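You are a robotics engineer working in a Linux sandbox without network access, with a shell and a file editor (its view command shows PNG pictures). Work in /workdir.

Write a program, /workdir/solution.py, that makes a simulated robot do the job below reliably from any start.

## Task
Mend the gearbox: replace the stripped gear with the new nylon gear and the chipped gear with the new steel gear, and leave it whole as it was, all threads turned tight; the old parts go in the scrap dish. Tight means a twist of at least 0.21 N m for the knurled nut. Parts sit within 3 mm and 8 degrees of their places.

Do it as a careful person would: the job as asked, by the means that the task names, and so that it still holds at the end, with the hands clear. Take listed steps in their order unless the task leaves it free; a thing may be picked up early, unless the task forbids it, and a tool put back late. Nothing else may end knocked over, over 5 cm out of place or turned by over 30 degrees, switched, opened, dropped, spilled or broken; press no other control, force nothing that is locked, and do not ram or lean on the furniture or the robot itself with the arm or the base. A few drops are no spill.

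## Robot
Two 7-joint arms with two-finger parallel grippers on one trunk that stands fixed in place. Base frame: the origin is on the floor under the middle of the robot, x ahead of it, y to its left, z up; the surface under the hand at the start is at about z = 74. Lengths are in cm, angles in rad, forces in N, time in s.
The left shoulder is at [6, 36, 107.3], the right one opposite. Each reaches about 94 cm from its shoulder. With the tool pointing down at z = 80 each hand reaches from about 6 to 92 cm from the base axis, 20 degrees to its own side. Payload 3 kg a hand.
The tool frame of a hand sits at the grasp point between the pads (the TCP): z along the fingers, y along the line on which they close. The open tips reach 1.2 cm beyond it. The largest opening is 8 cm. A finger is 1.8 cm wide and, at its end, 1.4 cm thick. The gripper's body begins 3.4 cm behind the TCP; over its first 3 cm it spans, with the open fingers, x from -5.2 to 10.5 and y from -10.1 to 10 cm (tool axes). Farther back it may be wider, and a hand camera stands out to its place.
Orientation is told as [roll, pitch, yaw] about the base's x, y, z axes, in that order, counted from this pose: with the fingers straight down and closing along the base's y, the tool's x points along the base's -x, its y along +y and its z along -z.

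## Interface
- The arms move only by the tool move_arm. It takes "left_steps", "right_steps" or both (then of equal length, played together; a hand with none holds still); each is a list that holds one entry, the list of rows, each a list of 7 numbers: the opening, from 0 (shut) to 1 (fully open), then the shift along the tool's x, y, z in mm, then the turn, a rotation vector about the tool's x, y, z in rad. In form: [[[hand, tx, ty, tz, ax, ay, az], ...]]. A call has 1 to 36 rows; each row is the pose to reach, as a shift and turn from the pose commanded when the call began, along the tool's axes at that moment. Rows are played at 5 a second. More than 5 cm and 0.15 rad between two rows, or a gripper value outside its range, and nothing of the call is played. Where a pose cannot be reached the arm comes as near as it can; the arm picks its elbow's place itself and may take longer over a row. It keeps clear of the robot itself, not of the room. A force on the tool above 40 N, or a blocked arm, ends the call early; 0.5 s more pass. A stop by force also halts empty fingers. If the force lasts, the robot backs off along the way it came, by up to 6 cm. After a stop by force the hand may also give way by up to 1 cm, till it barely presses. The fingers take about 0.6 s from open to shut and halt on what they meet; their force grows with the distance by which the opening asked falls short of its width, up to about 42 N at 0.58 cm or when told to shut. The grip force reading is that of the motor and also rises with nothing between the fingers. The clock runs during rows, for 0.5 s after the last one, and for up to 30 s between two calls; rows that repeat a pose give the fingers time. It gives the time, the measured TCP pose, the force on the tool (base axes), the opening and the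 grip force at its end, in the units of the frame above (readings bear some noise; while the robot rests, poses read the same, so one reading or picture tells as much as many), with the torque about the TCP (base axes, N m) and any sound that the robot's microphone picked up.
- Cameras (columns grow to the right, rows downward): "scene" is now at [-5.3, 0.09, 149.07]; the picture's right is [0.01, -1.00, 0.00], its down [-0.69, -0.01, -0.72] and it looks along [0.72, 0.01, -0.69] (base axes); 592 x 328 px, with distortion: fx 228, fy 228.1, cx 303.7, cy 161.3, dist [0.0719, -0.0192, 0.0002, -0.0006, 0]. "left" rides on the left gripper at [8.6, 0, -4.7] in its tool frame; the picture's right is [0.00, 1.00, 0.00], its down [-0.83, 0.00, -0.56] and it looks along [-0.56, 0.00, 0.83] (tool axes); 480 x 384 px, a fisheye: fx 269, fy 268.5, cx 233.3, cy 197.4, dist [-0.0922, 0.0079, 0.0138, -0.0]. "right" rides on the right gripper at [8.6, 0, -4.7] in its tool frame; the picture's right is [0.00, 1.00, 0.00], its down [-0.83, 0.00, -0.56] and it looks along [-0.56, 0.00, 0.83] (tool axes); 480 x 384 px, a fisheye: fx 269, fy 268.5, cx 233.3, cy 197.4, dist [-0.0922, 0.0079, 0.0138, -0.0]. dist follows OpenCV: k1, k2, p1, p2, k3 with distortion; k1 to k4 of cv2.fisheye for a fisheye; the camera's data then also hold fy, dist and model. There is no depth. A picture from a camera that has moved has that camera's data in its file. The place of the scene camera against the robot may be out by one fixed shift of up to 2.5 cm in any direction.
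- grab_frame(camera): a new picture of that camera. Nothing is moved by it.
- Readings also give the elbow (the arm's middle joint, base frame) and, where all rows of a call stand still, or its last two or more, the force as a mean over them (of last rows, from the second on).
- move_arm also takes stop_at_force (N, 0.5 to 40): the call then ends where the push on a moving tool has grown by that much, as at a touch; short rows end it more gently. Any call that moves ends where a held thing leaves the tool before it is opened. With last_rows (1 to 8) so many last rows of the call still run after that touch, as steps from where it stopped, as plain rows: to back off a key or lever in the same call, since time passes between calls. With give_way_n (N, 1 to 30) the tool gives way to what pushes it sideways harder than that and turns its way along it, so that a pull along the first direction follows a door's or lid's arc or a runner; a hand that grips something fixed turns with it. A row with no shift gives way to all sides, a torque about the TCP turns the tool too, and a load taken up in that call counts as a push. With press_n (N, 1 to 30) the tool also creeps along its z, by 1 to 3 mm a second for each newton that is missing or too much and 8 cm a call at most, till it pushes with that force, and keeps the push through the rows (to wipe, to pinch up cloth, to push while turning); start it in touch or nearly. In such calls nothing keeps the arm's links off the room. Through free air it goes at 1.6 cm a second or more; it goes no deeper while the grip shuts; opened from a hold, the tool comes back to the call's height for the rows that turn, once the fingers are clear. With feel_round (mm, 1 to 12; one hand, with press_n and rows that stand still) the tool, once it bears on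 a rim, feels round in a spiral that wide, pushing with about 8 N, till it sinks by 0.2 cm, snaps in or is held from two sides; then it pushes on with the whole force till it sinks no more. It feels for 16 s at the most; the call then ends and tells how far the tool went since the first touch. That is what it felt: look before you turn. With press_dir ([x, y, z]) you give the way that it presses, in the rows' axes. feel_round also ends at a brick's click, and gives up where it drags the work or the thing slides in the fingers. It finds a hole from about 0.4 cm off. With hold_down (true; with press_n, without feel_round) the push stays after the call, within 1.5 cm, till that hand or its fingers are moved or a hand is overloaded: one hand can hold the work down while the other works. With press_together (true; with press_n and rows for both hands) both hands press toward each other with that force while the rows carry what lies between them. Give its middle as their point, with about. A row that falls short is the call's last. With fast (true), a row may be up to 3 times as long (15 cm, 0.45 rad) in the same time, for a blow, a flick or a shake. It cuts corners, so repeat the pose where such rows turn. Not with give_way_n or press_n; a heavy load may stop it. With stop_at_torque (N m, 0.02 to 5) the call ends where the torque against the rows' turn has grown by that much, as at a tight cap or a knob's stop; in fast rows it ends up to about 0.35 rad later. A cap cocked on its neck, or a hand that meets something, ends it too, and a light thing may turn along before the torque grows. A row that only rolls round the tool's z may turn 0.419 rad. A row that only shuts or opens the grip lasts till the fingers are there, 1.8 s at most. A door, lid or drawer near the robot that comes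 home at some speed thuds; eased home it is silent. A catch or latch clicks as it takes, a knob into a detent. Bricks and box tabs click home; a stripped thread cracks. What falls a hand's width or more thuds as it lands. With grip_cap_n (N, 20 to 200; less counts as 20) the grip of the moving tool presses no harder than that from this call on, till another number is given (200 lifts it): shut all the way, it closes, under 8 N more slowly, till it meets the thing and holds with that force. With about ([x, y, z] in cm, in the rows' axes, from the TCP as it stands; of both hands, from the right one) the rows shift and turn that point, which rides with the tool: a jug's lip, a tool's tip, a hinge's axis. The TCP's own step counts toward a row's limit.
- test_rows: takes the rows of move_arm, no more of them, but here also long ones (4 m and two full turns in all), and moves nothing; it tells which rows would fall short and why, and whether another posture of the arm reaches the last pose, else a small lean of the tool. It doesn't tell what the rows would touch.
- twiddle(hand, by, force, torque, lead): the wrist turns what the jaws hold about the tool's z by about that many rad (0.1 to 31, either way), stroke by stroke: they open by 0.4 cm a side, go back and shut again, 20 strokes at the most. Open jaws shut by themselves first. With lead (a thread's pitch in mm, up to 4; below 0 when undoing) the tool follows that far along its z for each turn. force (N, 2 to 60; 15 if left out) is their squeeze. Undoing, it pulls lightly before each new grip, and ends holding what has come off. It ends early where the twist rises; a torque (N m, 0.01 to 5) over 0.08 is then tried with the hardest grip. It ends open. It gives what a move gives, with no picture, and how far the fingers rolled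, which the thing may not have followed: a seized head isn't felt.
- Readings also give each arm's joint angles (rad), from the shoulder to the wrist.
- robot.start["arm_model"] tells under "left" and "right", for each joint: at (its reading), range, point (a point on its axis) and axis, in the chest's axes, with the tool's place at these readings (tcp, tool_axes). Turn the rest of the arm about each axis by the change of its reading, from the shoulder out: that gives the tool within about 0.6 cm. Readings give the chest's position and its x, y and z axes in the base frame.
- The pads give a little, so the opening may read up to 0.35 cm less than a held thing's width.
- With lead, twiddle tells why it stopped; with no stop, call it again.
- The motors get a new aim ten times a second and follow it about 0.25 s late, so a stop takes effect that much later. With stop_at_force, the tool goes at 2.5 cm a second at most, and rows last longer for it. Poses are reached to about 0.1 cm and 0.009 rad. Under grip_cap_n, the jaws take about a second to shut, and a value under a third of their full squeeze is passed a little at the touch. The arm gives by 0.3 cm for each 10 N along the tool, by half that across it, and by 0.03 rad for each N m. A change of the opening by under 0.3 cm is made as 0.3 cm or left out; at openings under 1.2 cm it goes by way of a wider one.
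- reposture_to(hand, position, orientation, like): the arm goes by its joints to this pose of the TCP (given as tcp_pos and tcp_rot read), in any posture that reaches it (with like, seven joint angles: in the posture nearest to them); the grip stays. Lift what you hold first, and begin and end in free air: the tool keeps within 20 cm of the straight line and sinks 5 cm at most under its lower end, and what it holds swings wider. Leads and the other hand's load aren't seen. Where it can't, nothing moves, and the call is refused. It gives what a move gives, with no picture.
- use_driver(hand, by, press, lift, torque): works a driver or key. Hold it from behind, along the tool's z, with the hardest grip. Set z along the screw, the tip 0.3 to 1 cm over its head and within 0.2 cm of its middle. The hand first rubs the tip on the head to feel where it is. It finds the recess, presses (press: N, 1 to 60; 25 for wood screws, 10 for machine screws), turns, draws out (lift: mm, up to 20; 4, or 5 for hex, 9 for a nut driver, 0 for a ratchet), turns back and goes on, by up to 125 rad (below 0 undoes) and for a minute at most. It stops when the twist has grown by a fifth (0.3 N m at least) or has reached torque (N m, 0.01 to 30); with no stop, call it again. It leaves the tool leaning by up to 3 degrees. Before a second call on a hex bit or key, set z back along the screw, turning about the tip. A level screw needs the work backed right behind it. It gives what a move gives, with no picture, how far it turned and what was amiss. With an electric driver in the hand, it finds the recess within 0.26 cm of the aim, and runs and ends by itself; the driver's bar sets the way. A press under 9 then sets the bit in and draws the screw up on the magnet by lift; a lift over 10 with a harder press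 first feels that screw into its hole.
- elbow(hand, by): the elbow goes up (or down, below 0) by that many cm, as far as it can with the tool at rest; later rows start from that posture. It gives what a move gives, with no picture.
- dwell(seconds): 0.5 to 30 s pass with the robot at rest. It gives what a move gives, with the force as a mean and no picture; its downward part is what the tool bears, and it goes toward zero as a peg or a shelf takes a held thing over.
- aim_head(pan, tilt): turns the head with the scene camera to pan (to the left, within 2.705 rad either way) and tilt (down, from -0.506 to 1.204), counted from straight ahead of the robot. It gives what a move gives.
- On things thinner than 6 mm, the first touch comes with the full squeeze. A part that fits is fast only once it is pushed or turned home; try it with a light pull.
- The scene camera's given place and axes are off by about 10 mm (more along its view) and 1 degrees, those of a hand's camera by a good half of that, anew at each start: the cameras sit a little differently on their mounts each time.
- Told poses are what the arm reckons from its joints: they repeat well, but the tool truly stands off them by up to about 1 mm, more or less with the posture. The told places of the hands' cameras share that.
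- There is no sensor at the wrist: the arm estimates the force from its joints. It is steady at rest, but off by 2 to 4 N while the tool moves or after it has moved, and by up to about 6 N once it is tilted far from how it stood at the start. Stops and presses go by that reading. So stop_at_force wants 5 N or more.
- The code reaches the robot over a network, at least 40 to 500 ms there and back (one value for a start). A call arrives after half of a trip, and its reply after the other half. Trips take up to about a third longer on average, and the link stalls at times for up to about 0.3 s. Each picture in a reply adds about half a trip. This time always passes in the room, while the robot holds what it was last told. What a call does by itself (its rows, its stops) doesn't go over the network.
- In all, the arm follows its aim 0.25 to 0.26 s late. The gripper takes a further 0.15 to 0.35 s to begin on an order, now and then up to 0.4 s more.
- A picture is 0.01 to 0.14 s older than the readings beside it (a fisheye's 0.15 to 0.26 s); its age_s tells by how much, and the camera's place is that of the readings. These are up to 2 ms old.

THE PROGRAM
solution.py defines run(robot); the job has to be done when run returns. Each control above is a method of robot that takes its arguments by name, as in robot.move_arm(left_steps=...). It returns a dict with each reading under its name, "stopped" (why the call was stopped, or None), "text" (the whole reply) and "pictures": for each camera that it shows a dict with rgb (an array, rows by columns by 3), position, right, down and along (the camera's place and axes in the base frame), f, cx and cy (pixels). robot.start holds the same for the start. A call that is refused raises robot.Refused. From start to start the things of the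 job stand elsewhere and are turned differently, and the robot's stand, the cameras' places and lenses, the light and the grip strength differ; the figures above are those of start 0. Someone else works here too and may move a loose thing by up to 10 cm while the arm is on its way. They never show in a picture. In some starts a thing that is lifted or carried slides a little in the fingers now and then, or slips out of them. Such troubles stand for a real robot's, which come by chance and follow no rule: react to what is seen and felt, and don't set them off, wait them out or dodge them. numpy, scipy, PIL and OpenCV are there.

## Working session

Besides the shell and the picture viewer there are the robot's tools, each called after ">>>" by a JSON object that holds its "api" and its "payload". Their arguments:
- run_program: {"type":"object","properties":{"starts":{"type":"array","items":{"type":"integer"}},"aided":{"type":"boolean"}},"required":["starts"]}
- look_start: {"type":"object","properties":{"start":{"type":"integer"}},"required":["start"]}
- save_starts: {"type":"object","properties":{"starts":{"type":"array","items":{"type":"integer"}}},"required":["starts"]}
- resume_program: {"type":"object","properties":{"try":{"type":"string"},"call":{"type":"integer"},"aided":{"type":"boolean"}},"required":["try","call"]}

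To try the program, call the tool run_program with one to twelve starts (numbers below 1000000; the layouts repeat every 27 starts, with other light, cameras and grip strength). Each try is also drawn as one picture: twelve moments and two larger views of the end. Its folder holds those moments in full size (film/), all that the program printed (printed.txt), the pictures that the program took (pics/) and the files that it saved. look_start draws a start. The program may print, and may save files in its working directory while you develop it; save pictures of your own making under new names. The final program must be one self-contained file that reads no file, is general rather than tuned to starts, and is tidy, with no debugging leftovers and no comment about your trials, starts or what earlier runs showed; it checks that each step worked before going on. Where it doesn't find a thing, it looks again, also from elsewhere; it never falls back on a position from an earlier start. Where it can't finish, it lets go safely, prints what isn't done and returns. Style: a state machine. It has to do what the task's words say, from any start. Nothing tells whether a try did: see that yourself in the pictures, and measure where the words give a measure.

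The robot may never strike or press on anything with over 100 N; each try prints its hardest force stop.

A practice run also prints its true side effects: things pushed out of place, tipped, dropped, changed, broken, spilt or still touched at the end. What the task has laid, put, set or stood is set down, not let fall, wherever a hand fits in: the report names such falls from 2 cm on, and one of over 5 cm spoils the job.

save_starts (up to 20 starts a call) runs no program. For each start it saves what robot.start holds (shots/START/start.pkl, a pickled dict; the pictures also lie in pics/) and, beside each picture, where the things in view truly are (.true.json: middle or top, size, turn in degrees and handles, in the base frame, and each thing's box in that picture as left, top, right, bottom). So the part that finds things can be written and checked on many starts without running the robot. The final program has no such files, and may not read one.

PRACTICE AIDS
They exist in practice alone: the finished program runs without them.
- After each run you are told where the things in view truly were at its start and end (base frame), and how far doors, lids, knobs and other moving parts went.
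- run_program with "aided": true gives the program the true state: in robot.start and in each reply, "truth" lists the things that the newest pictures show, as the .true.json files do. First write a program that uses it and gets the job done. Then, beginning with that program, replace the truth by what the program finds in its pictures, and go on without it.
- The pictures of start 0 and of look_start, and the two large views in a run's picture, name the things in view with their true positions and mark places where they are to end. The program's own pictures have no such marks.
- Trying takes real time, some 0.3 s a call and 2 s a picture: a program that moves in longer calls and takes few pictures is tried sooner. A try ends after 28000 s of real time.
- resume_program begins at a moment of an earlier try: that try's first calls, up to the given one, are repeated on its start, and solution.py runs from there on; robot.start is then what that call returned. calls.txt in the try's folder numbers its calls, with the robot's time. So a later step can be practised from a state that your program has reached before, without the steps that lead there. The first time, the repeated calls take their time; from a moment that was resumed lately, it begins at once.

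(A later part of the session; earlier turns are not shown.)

>>> {"api": "run_program", "payload": {"starts": [0,4,5,6,8,13,15,20,24,26], "aided": true}}

```text
start 0: the program ran to its end; ended at 63 s after 39 calls; force stops 0; side effects: none; picture: runs/015_start0/film.png
truly, at the start (base frame, cm): gear case middle [76.2, 20.3, 79.6], turned -73.0 degrees; nylon gear middle [61.9, 13.2, 75.9], turned -80.0 degrees; steel gear middle [70.5, 39.1, 75.4], turned -95.0 degrees; gearbox cover middle [77.5, 14.6, 81.2], turned -73.0 degrees; knurled nut middle [77.8, 12.7, 84.7], turned -73.0 degrees; scrap top [68.0, -23.0, 74.4], turned -90.0 degrees; scrap dish middle [68.0, -23.0, 75.1], turned -90.0 degrees
truly, at the end (base frame, cm): gear case middle [76.2, 20.3, 79.6], turned -73.0 degrees; nylon gear middle [61.9, 13.2, 75.9], turned -80.0 degrees; steel gear middle [70.5, 39.1, 75.4], turned -95.0 degrees; gearbox cover middle [77.5, 14.6, 81.2], turned -73.0 degrees; knurled nut middle [77.8, 12.7, 84.7], turned -73.0 degrees; scrap top [68.0, -23.0, 74.4], turned -90.0 degrees; scrap dish middle [68.0, -23.0, 75.1], turned -90.0 degrees
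 [-0.004, -0.002, -0.145] F [0.0, 0.4, 0.4] T [-0.06, 0.01, 0.21] gap 8.01 0.1  
l 16.8 want [75.38 12.16 94.65] at [75.33, 12.26, 94.63] [0.0, -0.001, 0.857] F [2.3, -0.5, -0.6] T [0.08, 0.32, 0.07] gap 8.01 0.1  
l 19.6 want [77.85 14.55 96.  ] at [77.36, 14.41, 95.75] [-0.002, 0.26, -0.007] F [0.2, -0.3, 1.5] T [0.07, -0.06, 0.09] gap 8.01 0.0  
clock: 19.6
left_tcp_pos: [77.36, 14.41, 95.75]
left_tcp_rot: [-0.002, 0.26, -0.007]
left_ft_force: [0.2, -0.3, 1.5]
left_ft_torque: [0.07, -0.06, 0.09]
left_finger_gap: 8.01
left_finger_force: 0.0
left_joint angles: [0.248, 1.175, 0.091, 0.454, -0.009, 1.765, 0.288]
left_elbow: [37.1, 27.31, 111.91]
left hand out of reach, approached as far as the arm can: row 9 (row 9: the arm is stretched; short by 0.6 cm and 0.14 rad)
right_tcp_pos: [40.01, -35.95, 105.03]
right_tcp_rot: [0.002, 0.0, 0.002]
right_ft_force: [-0.4, -0.5, 1.1]
right_ft_torque: [-0.06, -0.04, -0.03]
right_finger_gap: 8.01
right_finger_force: 0.0
right_joint angles: [0.138, -0.644, -0.133, 2.726, -0.089, 1.058, 0.075]
right_elbow: [-6.2, -38.8, 137.51]
left joints allow a turn about the tool's z of: [4.014, -1.745]
chest position: [0.0, -0.0, 107.3]
chest axes: [[1.0, 0.0, 0.0], [0.0, 1.0, 0.0], [0.0, 0.0, 1.0]]
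head pan, tilt: [0.009, 0.768]
l 27.4 want [57.54 13.2  90.2 ] at [57.51, 13.22, 90.21] [0.004, 0.002, -0.005] F [0.1, 1.1, -0.9] T [-0.07, 0.01, 0.09] gap 8.01 0.0  
l 29.9 want [60.04 15.11 87.72] at [60.04, 15.17, 87.78] [0.0, 0.004, -0.808] F [0.6, -0.5, -0.3] T [0.04, 0.11, 0.25] gap 8.01 0.1  
l 33.7 want [60.04 11.29 87.72] at [60.03, 11.32, 87.77] [0.002, -0.002, 0.794] F [1.0, 0.1, -0.2] T [-0.03, 0.32, 0.12] gap 8.01 0.1  
l 38.7 want [66.14 39.1  89.7 ] at [66.24, 39.15, 89.81] [-0.002, 0.0, -0.002] F [0.4, -1.2, 0.1] T [0.15, 0.04, 0.17] gap 8.01 0.2  
l 41.2 want [68.64 41.01 87.22] at [68.77, 41.11, 87.35] [0.004, 0.0, -0.806] F [0.4, 0.2, -1.0] T [-0.01, -0.03, 0.23] gap 8.01 0.1  
l 45.0 want [68.64 37.19 87.22] at [68.71, 37.19, 87.35] [-0.004, -0.003, 0.798] F [0.3, 1.1, -1.6] T [-0.08, 0.1, 0.24] gap 8.01 0.0  
r 52.2 want [ 61.39 -23.    92.71] at [61.43, -22.96, 92.65] [0.002, 0.002, 0.002] F [-0.8, 0.5, 1.1] T [-0.1, -0.09, 0.07] gap 8.01 0.0  
r 54.7 want [ 64.18 -19.07  91.06] at [64.2, -19.03, 91.04] [0.0, 0.0, -0.805] F [-0.5, 1.2, 0.1] T [-0.22, -0.19, -0.11] gap 8.01 0.0  
r 58.5 want [ 64.18 -26.93  91.06] at [64.21, -26.89, 91.07] [0.0, -0.002, 0.799] F [-0.9, 1.4, 0.4] T [-0.25, -0.14, -0.05] gap 8.01 0.0

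start 4: the program ran to its end; ended at 61 s after 40 calls; force stops 0; side effects: none; picture: runs/015_start4/film.png
truly, at the start (base frame, cm): gear case middle [68.2, -9.1, 79.6], turned -67.0 degrees; nylon gear middle [51.6, 9.7, 75.9], turned -81.0 degrees; steel gear middle [75.4, 25.0, 75.4], turned -99.0 degrees; gearbox cover middle [70.0, -14.5, 81.2], turned -67.0 degrees; knurled nut middle [70.5, -16.4, 84.7], turned -67.0 degrees; scrap top [68.0, -33.0, 74.4], turned -90.0 degrees; scrap dish middle [68.0, -33.0, 75.1], turned -90.0 degrees
truly, at the end (base frame, cm): gear case middle [68.2, -9.1, 79.6], turned -67.0 degrees; nylon gear middle [51.6, 9.7, 75.9], turned -81.0 degrees; steel gear middle [75.4, 25.0, 75.4], turned -99.0 degrees; gearbox cover middle [70.0, -14.5, 81.2], turned -67.0 degrees; knurled nut middle [70.5, -16.4, 84.7], turned -67.0 degrees; scrap top [68.0, -33.0, 74.4], turned -90.0 degrees; scrap dish middle [68.0, -33.0, 75.1], turned -90.0 degrees
r 7.3 want [ 63.47 -15.57  99.61] at [63.46, -15.57, 99.56] [0.002, 0.003, 0.159] F [1.1, -1.3, -0.5] T [0.27, -0.08, 0.1] gap 8.0 0.0  
r 10.1 want [ 67.84 -12.1   94.65] at [67.86, -12.02, 94.59] [-0.002, 0.002, -0.839] F [1.2, 0.6, 0.4] T [-0.15, -0.03, 0.05] gap 8.0 0.0  
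r 12.8 want [ 67.92 -14.84  93.  ] at [67.91, -14.81, 92.97] [-0.003, 0.002, 0.159] F [0.8, -0.1, -0.6] T [-0.03, 0.07, 0.1] gap 8.0 0.1  
r 15.6 want [ 68.72 -17.47  94.65] at [68.71, -17.48, 94.61] [0.0, 0.0, 1.161] F [1.2, -1.5, -0.9] T [0.15, -0.09, -0.13] gap 8.0 0.0  
r 18.5 want [ 70.35 -14.44  96.  ] at [70.38, -14.41, 95.93] [0.003, 0.3, 0.159] F [-0.2, 0.3, 0.2] T [0.0, -0.15, -0.1] gap 8.0 0.1  
l 24.9 want [47.24  9.7  90.2 ] at [47.22, 9.71, 90.15] [0.004, -0.003, 0.0] F [0.2, -0.2, 0.4] T [-0.06, -0.32, -0.04] gap 8.0 0.2  
l 27.4 want [49.74 11.61 87.72] at [49.71, 11.63, 87.71] [0.0, 0.002, -0.8] F [-0.4, 0.9, 0.2] T [-0.27, -0.25, -0.01] gap 8.0 0.0  
l 31.1 want [49.74  7.79 87.72] at [49.73, 7.73, 87.74] [-0.004, -0.002, 0.799] F [0.7, 0.1, 1.1] T [-0.18, -0.1, -0.07] gap 8.0 0.1  
l 36.1 want [71.04 25.   89.7 ] at [70.99, 25.07, 89.74] [0.0, -0.002, 0.0] F [-0.4, -1.1, 0.6] T [-0.07, -0.23, -0.18] gap 8.0 0.0  
l 38.7 want [73.54 26.91 87.22] at [73.53, 26.94, 87.27] [0.005, -0.002, -0.801] F [0.6, -2.1, 0.8] T [0.11, -0.22, 0.09] gap 8.0 0.0  
l 42.4 want [73.54 23.09 87.22] at [73.55, 23.05, 87.24] [0.0, -0.003, 0.8] F [0.5, 0.0, 0.4] T [-0.16, -0.22, -0.02] gap 8.0 0.0  
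r 50.6 want [ 61.39 -33.    92.71] at [61.41, -32.95, 92.75] [-0.002, -0.002, 0.0] F [-0.4, 0.1, -0.8] T [0.06, -0.02, 0.09] gap 8.0 0.1  
r 53.2 want [ 64.18 -29.07  91.06] at [64.22, -29.02, 91.07] [0.0, -0.005, -0.799] F [0.5, -2.2, 0.0] T [0.2, -0.14, 0.14] gap 8.0 0.1  
r 56.9 want [ 64.18 -36.93  91.06] at [64.16, -36.93, 91.09] [0.0, 0.002, 0.801] F [0.6, -1.0, -0.7] T [0.13, 0.04, 0.07] gap 8.0 0.1

start 5: the program ran to its end; ended at 74 s after 39 calls; force stops 0; side effects: none; picture: runs/015_start5/film.png
truly, at the start (base frame, cm): gear case middle [75.1, -7.2, 79.6], turned -48.0 degrees; nylon gear middle [74.7, 13.2, 75.9], turned -107.0 degrees; steel gear middle [70.1, 26.3, 75.4], turned -79.0 degrees; gearbox cover middle [78.6, -11.8, 81.2], turned -48.0 degrees; knurled nut middle [79.7, -13.4, 84.7], turned -48.0 degrees; scrap top [73.0, -33.0, 74.4], turned -90.0 degrees; scrap dish middle [73.0, -33.0, 75.1], turned -90.0 degrees
truly, at the end (base frame, cm): gear case middle [75.1, -7.2, 79.6], turned -48.0 degrees; nylon gear middle [74.7, 13.2, 75.9], turned -107.0 degrees; steel gear middle [70.1, 26.3, 75.4], turned -79.0 degrees; gearbox cover middle [78.6, -11.8, 81.2], turned -48.0 degrees; knurled nut middle [79.7, -13.4, 84.7], turned -48.0 degrees; scrap top [73.0, -33.0, 74.4], turned -90.0 degrees
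 F [0.3, -1.9, -1.5] T [0.22, 0.07, -0.02] gap 8.01 0.0  
r 20.5 want [ 77.31 -14.76  94.65] at [77.33, -14.82, 94.61] [-0.002, 0.002, 1.164] F [-0.3, -2.7, -2.0] T [0.27, -0.11, 0.11] gap 8.01 0.0  
r 23.6 want [ 78.95 -11.74  96.  ] at [78.26, -12.78, 95.48] [-0.001, 0.194, 0.506] F [-1.2, -3.9, -1.7] T [0.39, -0.09, -0.05] gap 8.01 0.0  
clock: 23.6
left_tcp_pos: [40.01, 35.93, 105.02]
left_tcp_rot: [-0.003, 0.0, 0.003]
left_ft_force: [0.4, -0.3, -0.3]
left_ft_torque: [0.05, -0.12, -0.16]
left_finger_gap: 8.01
left_finger_force: 0.0
left_joint angles: [0.066, -0.641, -0.065, 2.728, -0.04, 1.052, 0.04]
left_elbow: [-6.21, 37.41, 137.49]
right_tcp_pos: [78.26, -12.78, 95.48]
right_tcp_rot: [-0.001, 0.194, 0.506]
right_ft_force: [-1.2, -3.9, -1.7]
right_ft_torque: [0.39, -0.09, -0.05]
right_finger_gap: 8.01
right_finger_force: 0.0
right_joint angles: [0.281, 1.203, 0.162, 0.419, -0.183, 1.716, -0.161]
right_elbow: [36.78, -25.69, 111.1]
right hand out of reach, approached as far as the arm can: row 7 (row 7: the arm is stretched; short by 0.6 cm and 0.122 rad)
right joints allow a turn about the tool's z of: [2.269, -3.491]
chest position: [-0.0, 0.03, 107.3]
chest axes: [[1.0, 0.0, 0.0], [0.0, 1.0, 0.0], [0.0, 0.0, 1.0]]
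head pan, tilt: [-0.138, 0.761]
l 31.3 want [70.34 13.2  90.2 ] at [70.35, 13.18, 90.19] [-0.003, 0.0, 0.003] F [0.7, 0.9, -1.1] T [-0.21, 0.0, -0.02] gap 8.01 0.1  
l 34.5 want [72.84 15.11 87.72] at [72.84, 15.09, 87.74] [0.002, 0.003, -0.801] F [1.9, 0.9, 1.0] T [-0.04, 0.03, -0.15] gap 8.01 0.1  
l 38.9 want [72.84 11.29 87.72] at [72.88, 11.24, 87.72] [-0.002, 0.004, 0.803] F [1.9, 0.2, -1.6] T [-0.09, 0.16, 0.03] gap 8.01 0.0  
l 44.0 want [65.74 26.3  89.7 ] at [65.76, 26.29, 89.66] [0.0, 0.002, 0.0] F [1.7, -0.2, -0.6] T [-0.04, 0.06, 0.02] gap 8.01 0.1  
l 47.2 want [68.24 28.21 87.22] at [68.26, 28.17, 87.22] [0.0, -0.003, -0.801] F [0.4, -0.5, -0.1] T [-0.03, -0.15, -0.16] gap 8.01 0.1  
l 51.7 want [68.24 24.39 87.22] at [68.27, 24.37, 87.29] [-0.003, 0.003, 0.8] F [1.4, 0.9, 0.3] T [-0.12, 0.02, -0.03] gap 8.01 0.0  
r 60.9 want [ 66.39 -33.    92.71] at [66.42, -33.07, 92.72] [0.0, 0.004, 0.0] F [-1.4, -1.3, -1.4] T [0.09, -0.14, -0.01] gap 8.01 0.0  
r 64.1 want [ 69.18 -29.07  91.06] at [69.19, -29.13, 91.15] [0.0, 0.005, -0.799] F [-1.5, -0.8, -0.6] T [0.01, -0.28, 0.0] gap 8.01 0.0  
r 68.5 want [ 69.18 -36.93  91.06] at [69.19, -37.08, 91.15] [0.0, 0.002, 0.799] F [-0.3, -1.5, -2.7] T [0.12, -0.1, -0.05] gap 8.01 0.0

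start 6: the program ran to its end; ended at 65 s after 40 calls; force stops 0; side effects: none; picture: runs/015_start6/film.png
truly, at the start (base frame, cm): gear case middle [74.1, 35.1, 79.6], turned -72.0 degrees; nylon gear middle [58.9, 26.7, 75.9], turned -78.0 degrees; steel gear middle [64.9, 38.8, 75.4], turned -69.0 degrees; gearbox cover middle [75.4, 29.5, 81.2], turned -72.0 degrees; knurled nut middle [75.7, 27.6, 84.7], turned -72.0 degrees; scrap top [70.4, 4.1, 74.4], turned -86.0 degrees; scrap dish middle [70.4, 4.1, 75.1], turned -86.0 degrees
truly, at the end (base frame, cm): gear case middle [74.1, 35.1, 79.6], turned -72.0 degrees; nylon gear middle [58.9, 26.7, 75.9], turned -78.0 degrees; steel gear middle [64.9, 38.8, 75.4], turned -69.0 degrees; gearbox cover middle [75.4, 29.5, 81.2], turned -72.0 degrees; knurled nut middle [75.7, 27.6, 84.7], turned -72.0 degrees; scrap top [70.4, 4.1, 74.4], turned -86.0 degrees
l 9.0 want [68.8  29.81 99.61] at [68.81, 29.88, 99.59] [0.0, 0.003, -0.045] F [2.3, 1.9, 0.3] T [-0.29, 0.2, 0.15] gap 8.0 0.1  
l 12.0 want [73.78 32.3  94.65] at [73.81, 32.31, 94.67] [-0.002, 0.0, -1.045] F [0.3, 0.2, -0.8] T [0.17, -0.01, -0.12] gap 8.0 0.1  
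l 14.9 want [73.3 29.6 93. ] at [73.27, 29.68, 93.04] [-0.004, -0.002, -0.049] F [1.2, 1.2, 0.4] T [-0.12, 0.2, -0.08] gap 8.0 0.1  
l 17.8 want [73.53 26.87 94.65] at [73.56, 26.89, 94.67] [0.0, 0.0, 0.958] F [-0.3, 1.3, -0.5] T [-0.05, 0.22, -0.1] gap 8.0 0.1  
l 21.0 want [75.76 29.48 96.  ] at [75.77, 29.54, 96.01] [0.002, 0.302, -0.045] F [1.2, -0.1, 1.1] T [0.18, 0.09, 0.02] gap 8.0 0.1  
l 26.5 want [54.54 26.7  90.2 ] at [54.52, 26.69, 90.21] [0.0, 0.002, -0.001] F [0.7, 1.5, 0.9] T [-0.15, 0.11, 0.15] gap 8.0 0.1  
l 29.1 want [57.04 28.61 87.72] at [57.06, 28.59, 87.79] [-0.003, 0.004, -0.8] F [0.5, 1.2, 0.2] T [-0.03, 0.05, -0.05] gap 8.0 0.0  
l 33.0 want [57.04 24.79 87.72] at [57.06, 24.8, 87.72] [-0.003, 0.0, 0.799] F [1.3, 1.4, 0.2] T [0.01, 0.38, -0.1] gap 8.0 0.0  
l 37.3 want [60.54 38.8  89.7 ] at [60.57, 38.82, 89.7] [-0.002, 0.0, 0.003] F [0.5, 1.2, -0.2] T [0.02, 0.17, -0.06] gap 8.0 0.0  
l 40.0 want [63.04 40.71 87.22] at [63.01, 40.69, 87.22] [-0.002, -0.004, -0.799] F [0.7, 0.2, 0.2] T [0.12, -0.01, -0.01] gap 8.0 0.0  
l 43.9 want [63.04 36.89 87.22] at [63.05, 36.87, 87.28] [0.001, -0.005, 0.797] F [1.5, 1.1, 0.8] T [0.13, 0.2, 0.01] gap 8.0 0.1  
r 52.1 want [63.79  4.1  92.71] at [63.71, 4.11, 92.7] [-0.004, 0.002, 0.0] F [0.9, -1.7, 0.4] T [0.08, 0.07, -0.04] gap 8.0 0.2  
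r 54.8 want [66.58  8.03 91.06] at [66.6, 8.08, 91.06] [-0.005, -0.002, -0.796] F [0.1, -0.5, -0.1] T [-0.01, 0.0, 0.02] gap 8.0 0.1  
r 58.8 want [66.58  0.17 91.06] at [66.59, 0.15, 91.04] [-0.005, 0.002, 0.798] F [1.2, 0.3, 0.6] T [0.02, 0.14, -0.01] gap 8.0 0.0

start 8: the program ran to its end; ended at 62 s after 40 calls; force stops 0; side effects: none; picture: runs/015_start8/film.png
truly, at the start (base frame, cm): gear case middle [64.0, -4.9, 79.6], turned -99.0 degrees; nylon gear middle [78.4, 10.7, 75.9], turned -66.0 degrees; steel gear middle [80.5, 19.6, 75.4], turned -102.0 degrees; gearbox cover middle [62.6, -10.5, 81.2], turned -99.0 degrees; knurled nut middle [62.0, -12.3, 84.7], turned -99.0 degrees; scrap top [73.0, -28.0, 74.4], turned -90.0 degrees; scrap dish middle [73.0, -28.0, 75.1], turned -90.0 degrees; leaflet middle [96.9, 8.9, 87.3], turned -87.0 degrees
truly, at the end (base frame, cm): gear case middle [64.0, -4.9, 79.6], turned -99.0 degrees; nylon gear middle [78.4, 10.7, 75.9], turned -66.0 degrees; steel gear middle [80.5, 19.6, 75.4], turned -102.0 degrees; gearbox cover middle [62.6, -10.5, 81.2], turned -99.0 degrees; knurled nut middle [62.0, -12.3, 84.7], turned -99.0 degrees; scrap top [73.0, -28.0, 74.4], turned -90.0 degrees
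r 8.0 want [ 56.14 -11.89  99.61] at [56.17, -11.86, 99.56] [0.0, 0.002, 0.213] F [0.8, 0.5, 1.5] T [0.02, 0.11, 0.16] gap 8.0 0.0  
r 10.8 want [60.32 -8.21 94.65] at [60.39, -8.15, 94.54] [-0.002, 0.0, -0.785] F [1.1, 0.0, 0.4] T [-0.01, 0.0, 0.01] gap 8.0 0.1  
r 13.5 want [ 60.54 -10.94  93.  ] at [60.57, -10.95, 92.97] [-0.002, 0.001, 0.21] F [-0.1, 0.4, 0.8] T [-0.01, 0.04, 0.05] gap 8.0 0.1  
r 16.3 want [ 61.46 -13.53  94.65] at [61.45, -13.49, 94.62] [-0.004, 0.002, 1.211] F [-0.2, 0.1, -0.2] T [0.05, -0.11, 0.05] gap 8.0 0.0  
r 19.2 want [ 62.95 -10.42  96.  ] at [62.95, -10.45, 95.92] [0.0, 0.304, 0.208] F [0.0, 0.3, -0.2] T [-0.09, 0.11, -0.04] gap 8.0 0.0  
l 25.4 want [74.04 10.7  90.2 ] at [73.98, 10.72, 90.18] [0.002, 0.0, 0.001] F [-0.4, -0.5, 0.9] T [0.06, -0.07, -0.06] gap 8.0 0.2  
l 28.0 want [76.54 12.61 87.72] at [76.51, 12.62, 87.73] [-0.003, -0.002, -0.799] F [0.3, -1.9, 0.1] T [0.33, 0.0, 0.07] gap 8.0 0.0  
l 31.8 want [76.54  8.79 87.72] at [76.51, 8.78, 87.71] [0.0, 0.004, 0.799] F [1.4, 1.1, 0.1] T [-0.01, 0.03, -0.02] gap 8.0 0.0  
l 35.8 want [76.14 19.6  89.7 ] at [76.1, 19.63, 89.77] [-0.002, -0.004, 0.0] F [0.3, -1.7, 0.3] T [0.28, 0.0, 0.02] gap 8.0 0.1  
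l 38.4 want [78.64 21.51 87.22] at [78.62, 21.55, 87.23] [0.0, 0.003, -0.803] F [-2.2, -1.9, 0.4] T [0.2, -0.25, 0.08] gap 8.0 0.0  
l 42.1 want [78.64 17.69 87.22] at [78.59, 17.65, 87.25] [0.002, 0.0, 0.803] F [-0.5, -0.5, -0.2] T [0.2, -0.12, 0.04] gap 8.0 0.0  
r 50.6 want [ 66.39 -28.    92.71] at [66.38, -28.01, 92.7] [0.001, 0.002, 0.003] F [-0.6, 0.5, 0.1] T [-0.09, -0.07, 0.03] gap 8.0 0.1  
r 53.2 want [ 69.18 -24.07  91.06] at [69.12, -24.0, 91.04] [0.003, 0.0, -0.805] F [1.3, 0.8, 1.2] T [-0.17, 0.01, -0.01] gap 8.0 0.1  
r 57.0 want [ 69.18 -31.93  91.06] at [69.17, -31.99, 91.06] [0.0, -0.002, 0.798] F [-1.1, 0.2, 0.7] T [-0.1, 0.0, -0.06] gap 8.0 0.0

start 13: the program ran to its end; ended at 61 s after 39 calls; force stops 0; side effects: none; picture: runs/015_start13/film.png
truly, at the start (base frame, cm): gear case middle [74.3, 5.9, 79.6], turned -62.0 degrees; nylon gear middle [55.6, 31.7, 75.9], turned -111.0 degrees; steel gear middle [79.5, 36.6, 75.4], turned -101.0 degrees; gearbox cover middle [76.5, 0.6, 81.2], turned -62.0 degrees; knurled nut middle [77.2, -1.2, 84.7], turned -62.0 degrees; scrap top [68.0, -18.0, 74.4], turned -90.0 degrees; scrap dish middle [68.0, -18.0, 75.1], turned -90.0 degrees
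truly, at the end (base frame, cm): gear case middle [74.3, 5.9, 79.6], turned -62.0 degrees; nylon gear middle [55.6, 31.7, 75.9], turned -111.0 degrees; steel gear middle [79.5, 36.6, 75.4], turned -101.0 degrees; gearbox cover middle [76.5, 0.6, 81.2], turned -62.0 degrees; knurled nut middle [77.2, -1.2, 84.7], turned -62.0 degrees; scrap top [68.0, -18.0, 74.4], turned -90.0 degrees
241] F [-0.8, 2.0, 0.8] T [-0.21, -0.16, 0.06] gap 8.01 0.2  
r 16.8 want [75.45 -2.46 94.65] at [75.48, -2.48, 94.65] [-0.001, 0.0, 1.241] F [-0.5, 1.1, 1.6] T [-0.16, 0.04, 0.0] gap 8.01 0.0  
r 18.6 want [76.85  0.68 96.  ] at [75.86, -1.28, 95.17] [0.004, 0.107, 0.873] F [-1.4, -0.5, 1.5] T [-0.05, -0.04, 0.13] gap 8.01 0.0  
clock: 18.6
left_tcp_pos: [40.02, 35.99, 104.94]
left_tcp_rot: [0.001, 0.0, 0.0]
left_ft_force: [0.6, 1.2, -0.3]
left_ft_torque: [-0.18, 0.08, 0.01]
left_finger_gap: 8.01
left_finger_force: 0.1
left_joint angles: [0.005, -0.639, -0.003, 2.73, -0.005, 1.052, 0.003]
left_elbow: [-6.19, 36.1, 137.59]
right_tcp_pos: [75.86, -1.28, 95.17]
right_tcp_rot: [0.004, 0.107, 0.873]
right_ft_force: [-1.4, -0.5, 1.5]
right_ft_torque: [-0.05, -0.04, 0.13]
right_finger_gap: 8.01
right_finger_force: 0.0
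right_joint angles: [0.435, 1.222, 0.155, 0.407, -0.182, 1.618, -0.377]
right_elbow: [34.89, -21.2, 110.51]
right hand out of reach, approached as far as the arm can: row 4 (row 4: the arm is stretched; short by 0.4 cm and 0.087 rad)
right joints allow a turn about the tool's z of: [2.443, -3.316]
chest position: [0.01, 0.01, 107.3]
chest axes: [[1.0, 0.0, -0.0001], [0.0, 1.0, -0.0001], [0.0001, 0.0001, 1.0]]
head pan, tilt: [-0.03, 0.822]
l 24.7 want [51.24 31.7  90.2 ] at [51.27, 31.68, 90.14] [0.001, 0.002, -0.002] F [0.1, 1.4, 0.2] T [-0.06, 0.02, 0.07] gap 8.01 0.1  
l 27.3 want [53.74 33.61 87.72] at [53.73, 33.6, 87.73] [0.002, 0.0, -0.798] F [-0.6, 1.6, 0.9] T [-0.25, 0.04, -0.05] gap 8.01 0.1  
l 31.1 want [53.74 29.79 87.72] at [53.72, 29.78, 87.73] [-0.002, 0.0, 0.801] F [-0.3, 1.0, 0.6] T [0.09, -0.07, -0.08] gap 8.01 0.1  
l 35.8 want [75.14 36.6  89.7 ] at [75.07, 36.61, 89.61] [-0.002, 0.003, 0.0] F [0.9, 0.0, 0.6] T [-0.07, 0.18, 0.02] gap 8.01 0.1  
l 38.4 want [77.64 38.51 87.22] at [77.65, 38.52, 87.13] [0.002, 0.002, -0.803] F [0.1, -0.1, 0.0] T [0.08, 0.12, 0.03] gap 8.01 0.1  
l 42.2 want [77.64 34.69 87.22] at [77.63, 34.64, 87.18] [0.0, 0.004, 0.799] F [0.2, 1.1, 0.5] T [0.03, 0.15, 0.04] gap 8.01 0.0  
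r 50.1 want [ 61.39 -18.    92.71] at [61.38, -17.99, 92.68] [-0.003, -0.002, -0.002] F [-2.1, -0.7, 0.8] T [0.15, -0.08, -0.06] gap 8.01 0.1  
r 52.7 want [ 64.18 -14.07  91.06] at [64.16, -14.04, 91.01] [-0.003, -0.006, -0.799] F [-2.9, -1.3, 1.9] T [0.05, -0.13, 0.03] gap 8.01 0.2  
r 56.5 want [ 64.18 -21.93  91.06] at [64.16, -21.92, 91.06] [-0.005, -0.002, 0.803] F [-2.5, 1.3, 2.1] T [-0.21, -0.35, 0.04] gap 8.01 0.0

start 15: the program ran to its end; ended at 63 s after 40 calls; force stops 0; side effects: none; picture: runs/015_start15/film.png
truly, at the start (base frame, cm): gear case middle [69.3, 28.3, 79.6], turned -85.0 degrees; nylon gear middle [57.4, 25.4, 75.9], turned -128.0 degrees; steel gear middle [63.7, 34.5, 75.4], turned -88.0 degrees; gearbox cover middle [69.3, 22.5, 81.2], turned -85.0 degrees; knurled nut middle [69.2, 20.6, 84.7], turned -85.0 degrees; scrap top [64.3, -3.3, 74.4], turned -137.0 degrees; scrap dish middle [64.3, -3.3, 75.1], turned -137.0 degrees
truly, at the end (base frame, cm): gear case middle [69.3, 28.3, 79.6], turned -85.0 degrees; nylon gear middle [57.4, 25.4, 75.9], turned -128.0 degrees; steel gear middle [63.7, 34.5, 75.4], turned -88.0 degrees; gearbox cover middle [69.3, 22.5, 81.2], turned -85.0 degrees; knurled nut middle [69.2, 20.6, 84.7], turned -85.0 degrees; scrap top [64.3, -3.3, 74.4], turned -137.0 degrees
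l 7.8 want [62.72 23.19 99.61] at [62.73, 23.19, 99.56] [-0.002, 0.003, -0.105] F [-0.3, 1.5, -0.8] T [-0.24, -0.1, 0.25] gap 7.99 0.1  
l 10.7 want [67.85 25.39 94.65] at [67.86, 25.37, 94.59] [0.003, 0.003, -1.107] F [0.0, 0.4, 0.7] T [-0.12, -0.16, 0.17] gap 7.99 0.1  
l 13.5 want [67.21 22.72 93.  ] at [67.23, 22.69, 93.02] [0.002, 0.002, -0.107] F [1.0, 0.6, -0.9] T [-0.11, -0.04, 0.07] gap 7.99 0.1  
l 16.3 want [67.28 19.98 94.65] at [67.27, 19.9, 94.65] [0.0, 0.0, 0.899] F [-0.8, 0.9, -0.7] T [-0.13, -0.09, 0.19] gap 7.99 0.0  
l 19.3 want [69.66 22.46 96.  ] at [69.64, 22.51, 96.02] [0.005, 0.298, -0.103] F [0.4, 0.7, 0.1] T [-0.18, -0.07, 0.2] gap 7.99 0.1  
l 25.8 want [53.04 25.4  90.2 ] at [53.04, 25.39, 90.24] [0.004, -0.002, -0.003] F [-0.3, 0.7, -0.7] T [-0.08, 0.0, 0.06] gap 7.99 0.0  
l 28.5 want [55.54 27.31 87.72] at [55.54, 27.31, 87.73] [0.0, 0.005, -0.801] F [-0.1, 0.7, 0.3] T [-0.04, -0.13, -0.05] gap 7.99 0.1  
l 32.4 want [55.54 23.49 87.72] at [55.61, 23.44, 87.77] [0.002, 0.002, 0.803] F [-0.2, 1.6, -0.1] T [-0.17, -0.04, 0.12] gap 7.99 0.0  
l 36.5 want [59.34 34.5  89.7 ] at [59.34, 34.52, 89.67] [-0.003, -0.002, -0.002] F [-0.4, 1.1, -0.2] T [-0.07, -0.15, 0.07] gap 7.99 0.0  
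l 39.2 want [61.84 36.41 87.22] at [61.88, 36.43, 87.26] [0.0, 0.0, -0.801] F [-0.1, 0.4, 0.7] T [-0.05, 0.06, 0.19] gap 7.99 0.2  
l 43.1 want [61.84 32.59 87.22] at [61.86, 32.54, 87.25] [0.0, 0.004, 0.803] F [0.3, 0.9, 1.2] T [-0.19, 0.22, 0.3] gap 7.99 0.1  
r 51.3 want [57.69 -3.3  92.71] at [57.73, -3.24, 92.66] [0.0, 0.002, 0.004] F [-2.2, 1.7, -1.1] T [-0.25, -0.42, 0.18] gap 7.99 0.1  
r 53.9 want [60.48  0.63 91.06] at [60.52, 0.58, 91.03] [-0.003, -0.002, -0.801] F [-0.8, 1.0, -1.2] T [0.15, -0.34, 0.03] gap 7.99 0.0  
r 57.8 want [60.48 -7.23 91.06] at [60.52, -7.24, 91.02] [-0.005, -0.002, 0.799] F [0.1, 2.6, -1.3] T [0.04, -0.11, 0.12] gap 7.99 0.0

start 20: the program ran to its end; ended at 57 s after 40 calls; force stops 0; side effects: none; picture: runs/015_start20/film.png
truly, at the start (base frame, cm): gear case middle [68.5, 25.1, 79.6], turned -99.0 degrees; nylon gear middle [46.9, 27.6, 75.9], turned -87.0 degrees; steel gear middle [66.0, 44.7, 75.4], turned -104.0 degrees; gearbox cover middle [67.1, 19.5, 81.2], turned -99.0 degrees; knurled nut middle [66.5, 17.7, 84.7], turned -99.0 degrees; scrap top [63.0, -18.0, 74.4], turned -90.0 degrees; scrap dish middle [63.0, -18.0, 75.1], turned -90.0 degrees
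truly, at the end (base frame, cm): gear case middle [68.5, 25.1, 79.6], turned -99.0 degrees; nylon gear middle [46.9, 27.6, 75.9], turned -87.0 degrees; steel gear middle [66.0, 44.7, 75.4], turned -104.0 degrees; gearbox cover middle [67.1, 19.5, 81.2], turned -99.0 degrees; knurled nut middle [66.5, 17.7, 84.7], turned -99.0 degrees; scrap top [63.0, -18.0, 74.4], turned -90.0 degrees; scrap dish middle [63.0, -18.0, 75.1], turned -90.0 degrees
l 7.6 want [60.55 20.37 99.61] at [60.55, 20.33, 99.59] [0.002, 0.005, -0.129] F [0.3, 0.4, -0.4] T [-0.09, -0.06, 0.07] gap 8.0 0.0  
l 10.2 want [65.73 22.43 94.65] at [65.74, 22.44, 94.63] [0.0, 0.003, -1.138] F [-0.8, 0.2, 0.4] T [-0.09, -0.06, 0.04] gap 8.0 0.1  
l 12.9 want [65.01 19.78 93.  ] at [65.03, 19.73, 92.93] [0.0, 0.002, -0.133] F [-0.5, 0.4, 0.6] T [-0.1, 0.03, 0.06] gap 8.0 0.0  
l 15.5 want [65.01 17.03 94.65] at [65.0, 17.09, 94.62] [0.0, 0.0, 0.868] F [0.3, 0.7, -0.6] T [-0.07, 0.06, 0.02] gap 8.0 0.1  
l 18.4 want [67.45 19.45 96.  ] at [67.45, 19.47, 95.98] [0.002, 0.303, -0.132] F [-1.0, 0.0, -0.5] T [0.05, 0.06, -0.05] gap 8.0 0.1  
l 23.0 want [42.54 27.6  90.2 ] at [42.48, 27.57, 90.2] [0.002, 0.0, -0.002] F [0.4, 0.8, 0.9] T [-0.08, 0.13, 0.04] gap 8.0 0.0  
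l 25.5 want [45.04 29.51 87.72] at [44.98, 29.54, 87.69] [-0.002, 0.002, -0.801] F [-0.3, -0.2, 0.6] T [-0.04, -0.14, 0.07] gap 8.0 0.1  
l 29.1 want [45.04 25.69 87.72] at [45.08, 25.66, 87.75] [0.0, -0.003, 0.801] F [-1.1, 1.9, -0.4] T [-0.31, -0.02, -0.05] gap 8.0 0.0  
l 33.8 want [61.64 44.7  89.7 ] at [61.59, 44.67, 89.68] [0.0, 0.0, 0.002] F [-0.6, 0.7, 0.0] T [-0.09, -0.06, -0.03] gap 8.0 0.2  
l 36.3 want [64.14 46.61 87.22] at [64.15, 46.55, 87.19] [0.002, 0.002, -0.805] F [-1.4, -0.6, 0.4] T [0.0, -0.14, 0.04] gap 8.0 0.0  
l 39.9 want [64.14 42.79 87.22] at [64.12, 42.76, 87.23] [0.0, 0.004, 0.798] F [0.0, 0.6, 0.3] T [-0.09, 0.09, 0.0] gap 8.0 0.1  
r 46.4 want [ 56.39 -18.    92.71] at [56.35, -17.97, 92.69] [-0.002, 0.002, 0.004] F [-0.7, -0.3, 0.1] T [0.19, -0.17, -0.01] gap 8.0 0.1  
r 48.9 want [ 59.18 -14.07  91.06] at [59.16, -14.07, 91.13] [-0.002, 0.0, -0.8] F [-0.1, -1.0, 0.7] T [0.18, -0.08, -0.21] gap 8.0 0.2  
r 52.5 want [ 59.18 -21.93  91.06] at [59.19, -21.99, 91.09] [0.0, -0.002, 0.798] F [-0.3, 1.1, 1.1] T [0.04, 0.06, -0.15] gap 8.0 0.1

start 24: the program ran to its end; ended at 54 s after 40 calls; force stops 0; side effects: none; picture: runs/015_start24/film.png
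truly, at the start (base frame, cm): gear case middle [60.9, -12.8, 79.6], turned -38.0 degrees; nylon gear middle [49.6, 11.3, 75.9], turned -70.0 degrees; steel gear middle [56.5, 23.3, 75.4], turned -90.0 degrees; gearbox cover middle [65.2, -16.7, 81.2], turned -38.0 degrees; knurled nut middle [66.5, -18.1, 84.7], turned -38.0 degrees; scrap top [63.0, -33.0, 74.4], turned -90.0 degrees; scrap dish middle [63.0, -33.0, 75.1], turned -90.0 degrees; leaflet middle [86.1, 2.8, 87.3], turned -90.0 degrees
truly, at the end (base frame, cm): gear case middle [60.9, -12.8, 79.6], turned -38.0 degrees; nylon gear middle [49.6, 11.3, 75.9], turned -70.0 degrees; steel gear middle [56.5, 23.3, 75.4], turned -90.0 degrees; gearbox cover middle [65.2, -16.7, 81.2], turned -38.0 degrees; knurled nut middle [66.5, -18.1, 84.7], turned -38.0 degrees; scrap top [63.0, -33.0, 74.4], turned -90.0 degrees; scrap dish middle [63.0, -33.0, 75.1], turned -90.0 degrees
r 6.6 want [ 58.67 -17.74  99.61] at [58.63, -17.67, 99.56] [0.0, 0.003, 0.159] F [-0.2, 1.6, -1.3] T [-0.12, -0.18, 0.03] gap 7.99 0.1  
r 9.2 want [ 63.05 -14.29  94.65] at [63.04, -14.27, 94.68] [-0.003, -0.002, -0.838] F [-0.5, 2.5, -0.5] T [-0.43, -0.13, 0.02] gap 7.99 0.1  
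r 11.7 want [ 63.12 -17.03  93.  ] at [63.1, -16.95, 92.94] [-0.002, 0.0, 0.161] F [0.6, 1.8, -1.6] T [-0.24, 0.0, -0.04] gap 7.99 0.1  
r 14.3 want [ 63.9  -19.66  94.65] at [63.92, -19.59, 94.64] [-0.004, 0.0, 1.159] F [0.5, 2.4, -1.6] T [-0.29, 0.13, -0.11] gap 7.99 0.1  
r 17.1 want [ 65.55 -16.64  96.  ] at [65.53, -16.6, 95.96] [-0.002, 0.302, 0.159] F [-1.0, 1.1, 1.1] T [-0.31, -0.17, -0.08] gap 7.99 0.1  
l 22.3 want [45.24 11.3  90.2 ] at [45.2, 11.34, 90.2] [-0.002, 0.0, 0.003] F [-1.9, 0.1, 0.6] T [-0.16, -0.47, -0.01] gap 7.99 0.0  
l 24.7 want [47.74 13.21 87.72] at [47.73, 13.23, 87.69] [-0.002, -0.002, -0.799] F [-0.6, 1.1, 1.7] T [-0.08, -0.12, -0.08] gap 7.99 0.0  
l 28.2 want [47.74  9.39 87.72] at [47.74, 9.38, 87.72] [-0.002, -0.002, 0.801] F [0.8, 1.3, 1.2] T [0.03, -0.11, 0.02] gap 7.99 0.1  
l 32.2 want [52.14 23.3  89.7 ] at [52.09, 23.37, 89.7] [-0.002, 0.0, 0.0] F [-2.4, -0.6, 1.8] T [0.1, -0.53, -0.06] gap 7.99 0.0  
l 34.5 want [54.64 25.21 87.22] at [54.64, 25.3, 87.21] [-0.002, -0.001, -0.801] F [-0.4, -0.7, 1.1] T [0.02, -0.15, 0.12] gap 7.99 0.0  
l 38.1 want [54.64 21.39 87.22] at [54.6, 21.41, 87.19] [0.0, -0.003, 0.801] F [1.3, -0.7, 2.3] T [0.16, -0.05, -0.07] gap 7.99 0.0  
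r 44.2 want [ 56.39 -33.    92.71] at [56.39, -32.95, 92.63] [0.0, 0.003, 0.0] F [-1.1, 1.6, -0.3] T [-0.28, -0.11, 0.06] gap 7.99 0.1  
r 46.6 want [ 59.18 -29.07  91.06] at [59.12, -28.99, 91.09] [-0.002, 0.0, -0.801] F [1.0, 0.9, -0.5] T [-0.08, -0.03, 0.03] gap 7.99 0.0  
r 50.2 want [ 59.18 -36.93  91.06] at [59.14, -36.87, 91.07] [0.002, 0.0, 0.801] F [0.3, 2.8, -0.8] T [-0.36, 0.06, -0.02] gap 7.99 0.1

start 26: the program ran to its end; ended at 59 s after 40 calls; force stops 0; side effects: none; picture: runs/015_start26/film.png
truly, at the start (base frame, cm): gear case middle [70.1, 21.8, 79.6], turned -91.0 degrees; nylon gear middle [58.3, 26.5, 75.9], turned -73.0 degrees; steel gear middle [61.0, 35.1, 75.4], turned -77.0 degrees; gearbox cover middle [69.5, 16.1, 81.2], turned -91.0 degrees; knurled nut middle [69.2, 14.2, 84.7], turned -91.0 degrees; scrap top [60.2, -6.6, 74.4], turned -174.0 degrees; scrap dish middle [60.2, -6.6, 75.1], turned -174.0 degrees; leaflet middle [93.6, 6.1, 87.3], turned -101.0 degrees
truly, at the end (base frame, cm): gear case middle [70.1, 21.8, 79.6], turned -91.0 degrees; nylon gear middle [58.3, 26.5, 75.9], turned -73.0 degrees; steel gear middle [61.0, 35.1, 75.4], turned -77.0 degrees; gearbox cover middle [69.5, 16.1, 81.2], turned -91.0 degrees; knurled nut middle [69.2, 14.2, 84.7], turned -91.0 degrees; scrap top [60.2, -6.6, 74.4], turned -174.0 degrees
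l 7.9 want [62.96 17.1  99.61] at [62.94, 17.12, 99.6] [-0.002, 0.005, -0.148] F [-0.4, -0.6, 0.1] T [-0.08, 0.0, -0.08] gap 7.99 0.1  
l 10.6 want [68.19 19.05 94.65] at [68.17, 19.09, 94.68] [0.004, -0.002, -1.15] F [-0.7, 0.4, -0.2] T [-0.08, -0.06, 0.09] gap 7.99 0.0  
l 13.3 want [67.42 16.42 93.  ] at [67.4, 16.45, 92.98] [0.002, -0.002, -0.154] F [1.8, 0.8, -0.1] T [-0.08, 0.23, 0.03] gap 7.99 0.0  
l 16.0 want [67.36 13.68 94.65] at [67.32, 13.69, 94.62] [0.0, -0.002, 0.848] F [0.5, 1.5, 0.5] T [-0.19, 0.12, -0.05] gap 7.99 0.1  
l 18.9 want [69.85 16.05 96.  ] at [69.89, 16.05, 96.0] [0.002, 0.3, -0.156] F [0.9, 0.2, 0.5] T [-0.13, -0.01, 0.0] gap 7.99 0.0  
l 23.9 want [53.94 26.5  90.2 ] at [53.89, 26.52, 90.18] [-0.002, 0.005, -0.002] F [0.2, -0.2, 0.5] T [0.0, 0.06, -0.16] gap 7.99 0.0  
l 26.4 want [56.44 28.41 87.72] at [56.41, 28.38, 87.73] [-0.001, 0.002, -0.801] F [-0.2, -1.2, 1.8] T [0.14, -0.09, 0.08] gap 7.99 0.0  
l 30.1 want [56.44 24.59 87.72] at [56.44, 24.63, 87.72] [0.002, 0.002, 0.8] F [1.2, 0.8, -0.5] T [-0.12, 0.08, -0.09] gap 7.99 0.0  
l 34.2 want [56.64 35.1  89.7 ] at [56.6, 35.08, 89.68] [0.002, 0.004, 0.0] F [-0.4, -0.8, 0.8] T [0.12, -0.09, -0.04] gap 7.99 0.1  
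l 36.7 want [59.14 37.01 87.22] at [59.08, 37.03, 87.23] [-0.002, 0.0, -0.803] F [0.5, -0.2, 0.7] T [0.01, 0.01, -0.02] gap 7.99 0.0  
l 40.4 want [59.14 33.19 87.22] at [59.06, 33.16, 87.24] [-0.002, 0.004, 0.801] F [0.2, -0.5, 0.9] T [0.05, 0.11, 0.01] gap 7.99 0.0  
r 48.0 want [53.59 -6.6  92.71] at [53.58, -6.57, 92.73] [-0.002, 0.0, 0.002] F [-0.2, 1.2, 1.0] T [-0.07, -0.01, 0.0] gap 7.99 0.1  
r 50.5 want [56.38 -2.67 91.06] at [56.36, -2.66, 91.05] [0.002, -0.005, -0.798] F [-0.8, -0.1, -0.8] T [0.09, -0.15, -0.14] gap 7.99 0.1  
r 54.2 want [ 56.38 -10.53  91.06] at [56.41, -10.51, 91.09] [0.0, -0.003, 0.801] F [-0.4, 0.7, -1.2] T [-0.05, 0.02, -0.01] gap 7.99 0.0
```

```bash
cd /workdir; ls runs; grep -l short runs/*/printed.txt
```

```text
002_start1
004_start7
005_start7
006_start7
007_start7
008_start7
009_start7
010_start7
011_start7
012_start7
013_start7
014_start7
015_start0
015_start13
015_start15
015_start20
015_start24
015_start26
015_start4
015_start5
015_start6
015_start8
runs/015_start0/printed.txt
runs/015_start13/printed.txt
runs/015_start5/printed.txt
```

```bash
mkdir -p /workdir/src; cd /workdir; cat > src/p1_shapes.py <<'E'
import math
from collections import namedtuple

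import cv2
import numpy as np
from scipy.spatial.transform import Rotation

TABLE = 74.0
UP = np.array([0.0, 0.0, 1.0])

# A block is an upright prism over a rounded rectangle, in its part's own axes (cm).
Block = namedtuple("Block", "x y half_x half_y radius foot top")


def disc(radius, foot, top, x=0.0, y=0.0):
    return Block(x, y, radius, radius, radius, foot, top)


Shape = namedtuple("Shape", "blocks rims bulk", defaults=((), ()))

SHAPES = {
    "nut": Shape([disc(1.5, 0.6, 1.9)], [disc(0.4, 1.9, 1.9)], [disc(0.9, 0, 0.6)]),
    "nylon": Shape([disc(2.25, 0, 1.4), disc(1.1, 1.4, 3.8)], [disc(0.44, 3.8, 3.8)]),
    "steel": Shape([disc(3.2, 0, 0.8), disc(1.1, 0.8, 2.8)], [disc(0.44, 2.8, 2.8)]),
    "cover": Shape([Block(-1.9, 0.3, 7.6, 4.8, 1.2, 0, 3.4), disc(1.8, 3.4, 5.2)], [disc(0.5, 5.2, 5.2)]),
    "case": Shape([Block(-1.9, 0.3, 7.6, 4.8, 1.2, 0, 4.6)], [Block(-1.9, 0.3, 7.2, 4.4, 0.8, 4.6, 4.6)],
                  [Block(-15.0, 2.9, 5.5, 3.2, 0.5, 0, 6.8)]),
    "closed": Shape([Block(-1.9, 0.3, 7.6, 4.8, 1.2, 0, 8.0), disc(1.8, 8.0, 9.8), disc(1.5, 10.4, 11.7)],
                    [disc(0.4, 11.7, 11.7)], [Block(-15.0, 2.9, 5.5, 3.2, 0.5, 0, 6.8)]),
    "dish": Shape([Block(0, 0, 6.0, 8.0, 1.5, 0, 2.2)]),
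}
E
cat > vis0.py <<'E'
import sys; sys.path.insert(0,'/workdir/src')
from p1_shapes import *
import pickle
def outline(b,step=0.3,grow=0.0):
    r=b.radius+grow; ax,ay=b.half_x-b.radius,b.half_y-b.radius
    P=[];N=[]
    na=max(5,int(np.pi/2*b.radius/step))
    for q,(sx,sy) in enumerate([(1,1),(-1,1),(-1,-1),(1,-1)]):
        a=(q+(np.arange(na)+.5)/na)*np.pi/2
        n=np.c_[np.cos(a),np.sin(a)]; P.append([sx*ax,sy*ay]+r*n); N.append(n)
        L=2*(ax if q%2==0 else ay); m=int(L/step)
        if m:
            a=(q+1)*np.pi/2; n=np.array([np.cos(a),np.sin(a)]); t=np.array([-n[1],n[0]])
            P.append([sx*ax,sy*ay]+r*n+((np.arange(m)+.5)/m*L)[:,None]*t); N.append(np.tile(n,(m,1)))
    return np.vstack(P)+[b.x,b.y],np.vstack(N)
def sdf(b,p):
    q=np.abs(p[...,:2]-[b.x,b.y])-[b.half_x-b.radius,b.half_y-b.radius]
    d=np.linalg.norm(np.maximum(q,0),axis=-1)+np.minimum(q.max(-1),0)-b.radius
    return np.maximum(d,np.maximum(b.foot-p[...,2],p[...,2]-b.top))
class View:
    def __init__(s,p):
        s.p=p; s.pos=np.array(p['position']); s.A=np.array([p['right'],p['down'],p['along']]).T
        im=p['rgb'].astype(np.float32); s.im=cv2.GaussianBlur(im,(0,0),0.7)
    def cam(s,m): return s.pos+s.A@m[:3], s.A@Rotation.from_rotvec(m[3:]).as_matrix()
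    def proj(s,X,m):
        c,A=s.cam(m); d=(X-c)@A; p=s.p
        r=np.hypot(d[...,0],d[...,1]); th=np.arctan2(r,d[...,2]); k=p['dist']; t2=th*th
        sc=th*(1+t2*(k[0]+t2*(k[1]+t2*(k[2]+t2*k[3]))))/np.maximum(r,1e-9)
        return np.stack([p['f']*sc*d[...,0]+p['cx'],p['fy']*sc*d[...,1]+p['cy']],-1)
def PR(q): return Rotation.from_euler('xyz',q[3:]).as_matrix()
def world(q,X): return X@PR(q).T+q[:3]
def draw(v,shape,q,m,sc=3,pad=25):
    im=cv2.resize(v.p['rgb'][:,:,::-1],None,fx=sc,fy=sc,interpolation=cv2.INTER_CUBIC); U=[]
    for b in list(shape.blocks)+list(shape.rims)+list(shape.bulk):
        P,_=outline(b,.25)
        for z,col in((b.foot,(255,0,255)),(b.top,(0,255,0))):
            u=(v.proj(world(q,np.c_[P,np.full(len(P),z)]),m)+.5)*sc-.5; U.append(u)
            for x in u: cv2.circle(im,(int(round(x[0])),int(round(x[1]))),1 if sc>2.5 else 0,col,-1)
    U=np.vstack(U); a=np.maximum(U.min(0)-pad,0).astype(int); b=(U.max(0)+pad).astype(int)
    return im[a[1]:b[1],a[0]:b[0]][::-1,::-1]
def tile(ims,n,out='/tmp/c.png'):
    H=max(i.shape[0] for i in ims);W=max(i.shape[1] for i in ims)
    ims=[cv2.copyMakeBorder(np.ascontiguousarray(i),0,H-i.shape[0],0,W-i.shape[1],0) for i in ims]
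    while len(ims)%n: ims.append(ims[0]*0)
    cv2.imwrite(out,np.vstack([np.hstack(ims[i:i+n]) for i in range(0,len(ims),n)]))
E
cat > t1.py <<'E'
from vis0 import *
ims=[]
for s in(8,13):
    d=f'runs/015_start{s}/'; T=pickle.load(open(d+'truth.pkl','rb'))
    for nm,sh,tn in[('box2','closed','knurled nut'),('box4','closed','knurled nut'),('box3','closed','knurled nut')]:
        try: v=View(pickle.load(open(d+nm+'.pkl','rb')))
        except: continue
        q=np.array([*T[tn]['centre'][:2],74,0,0,np.radians(T[tn]['yaw'])])
        ims.append(draw(v,SHAPES[sh],q,np.zeros(6),2))
tile(ims,3)
E
python3 t1.py
```

```text
(no output)
```

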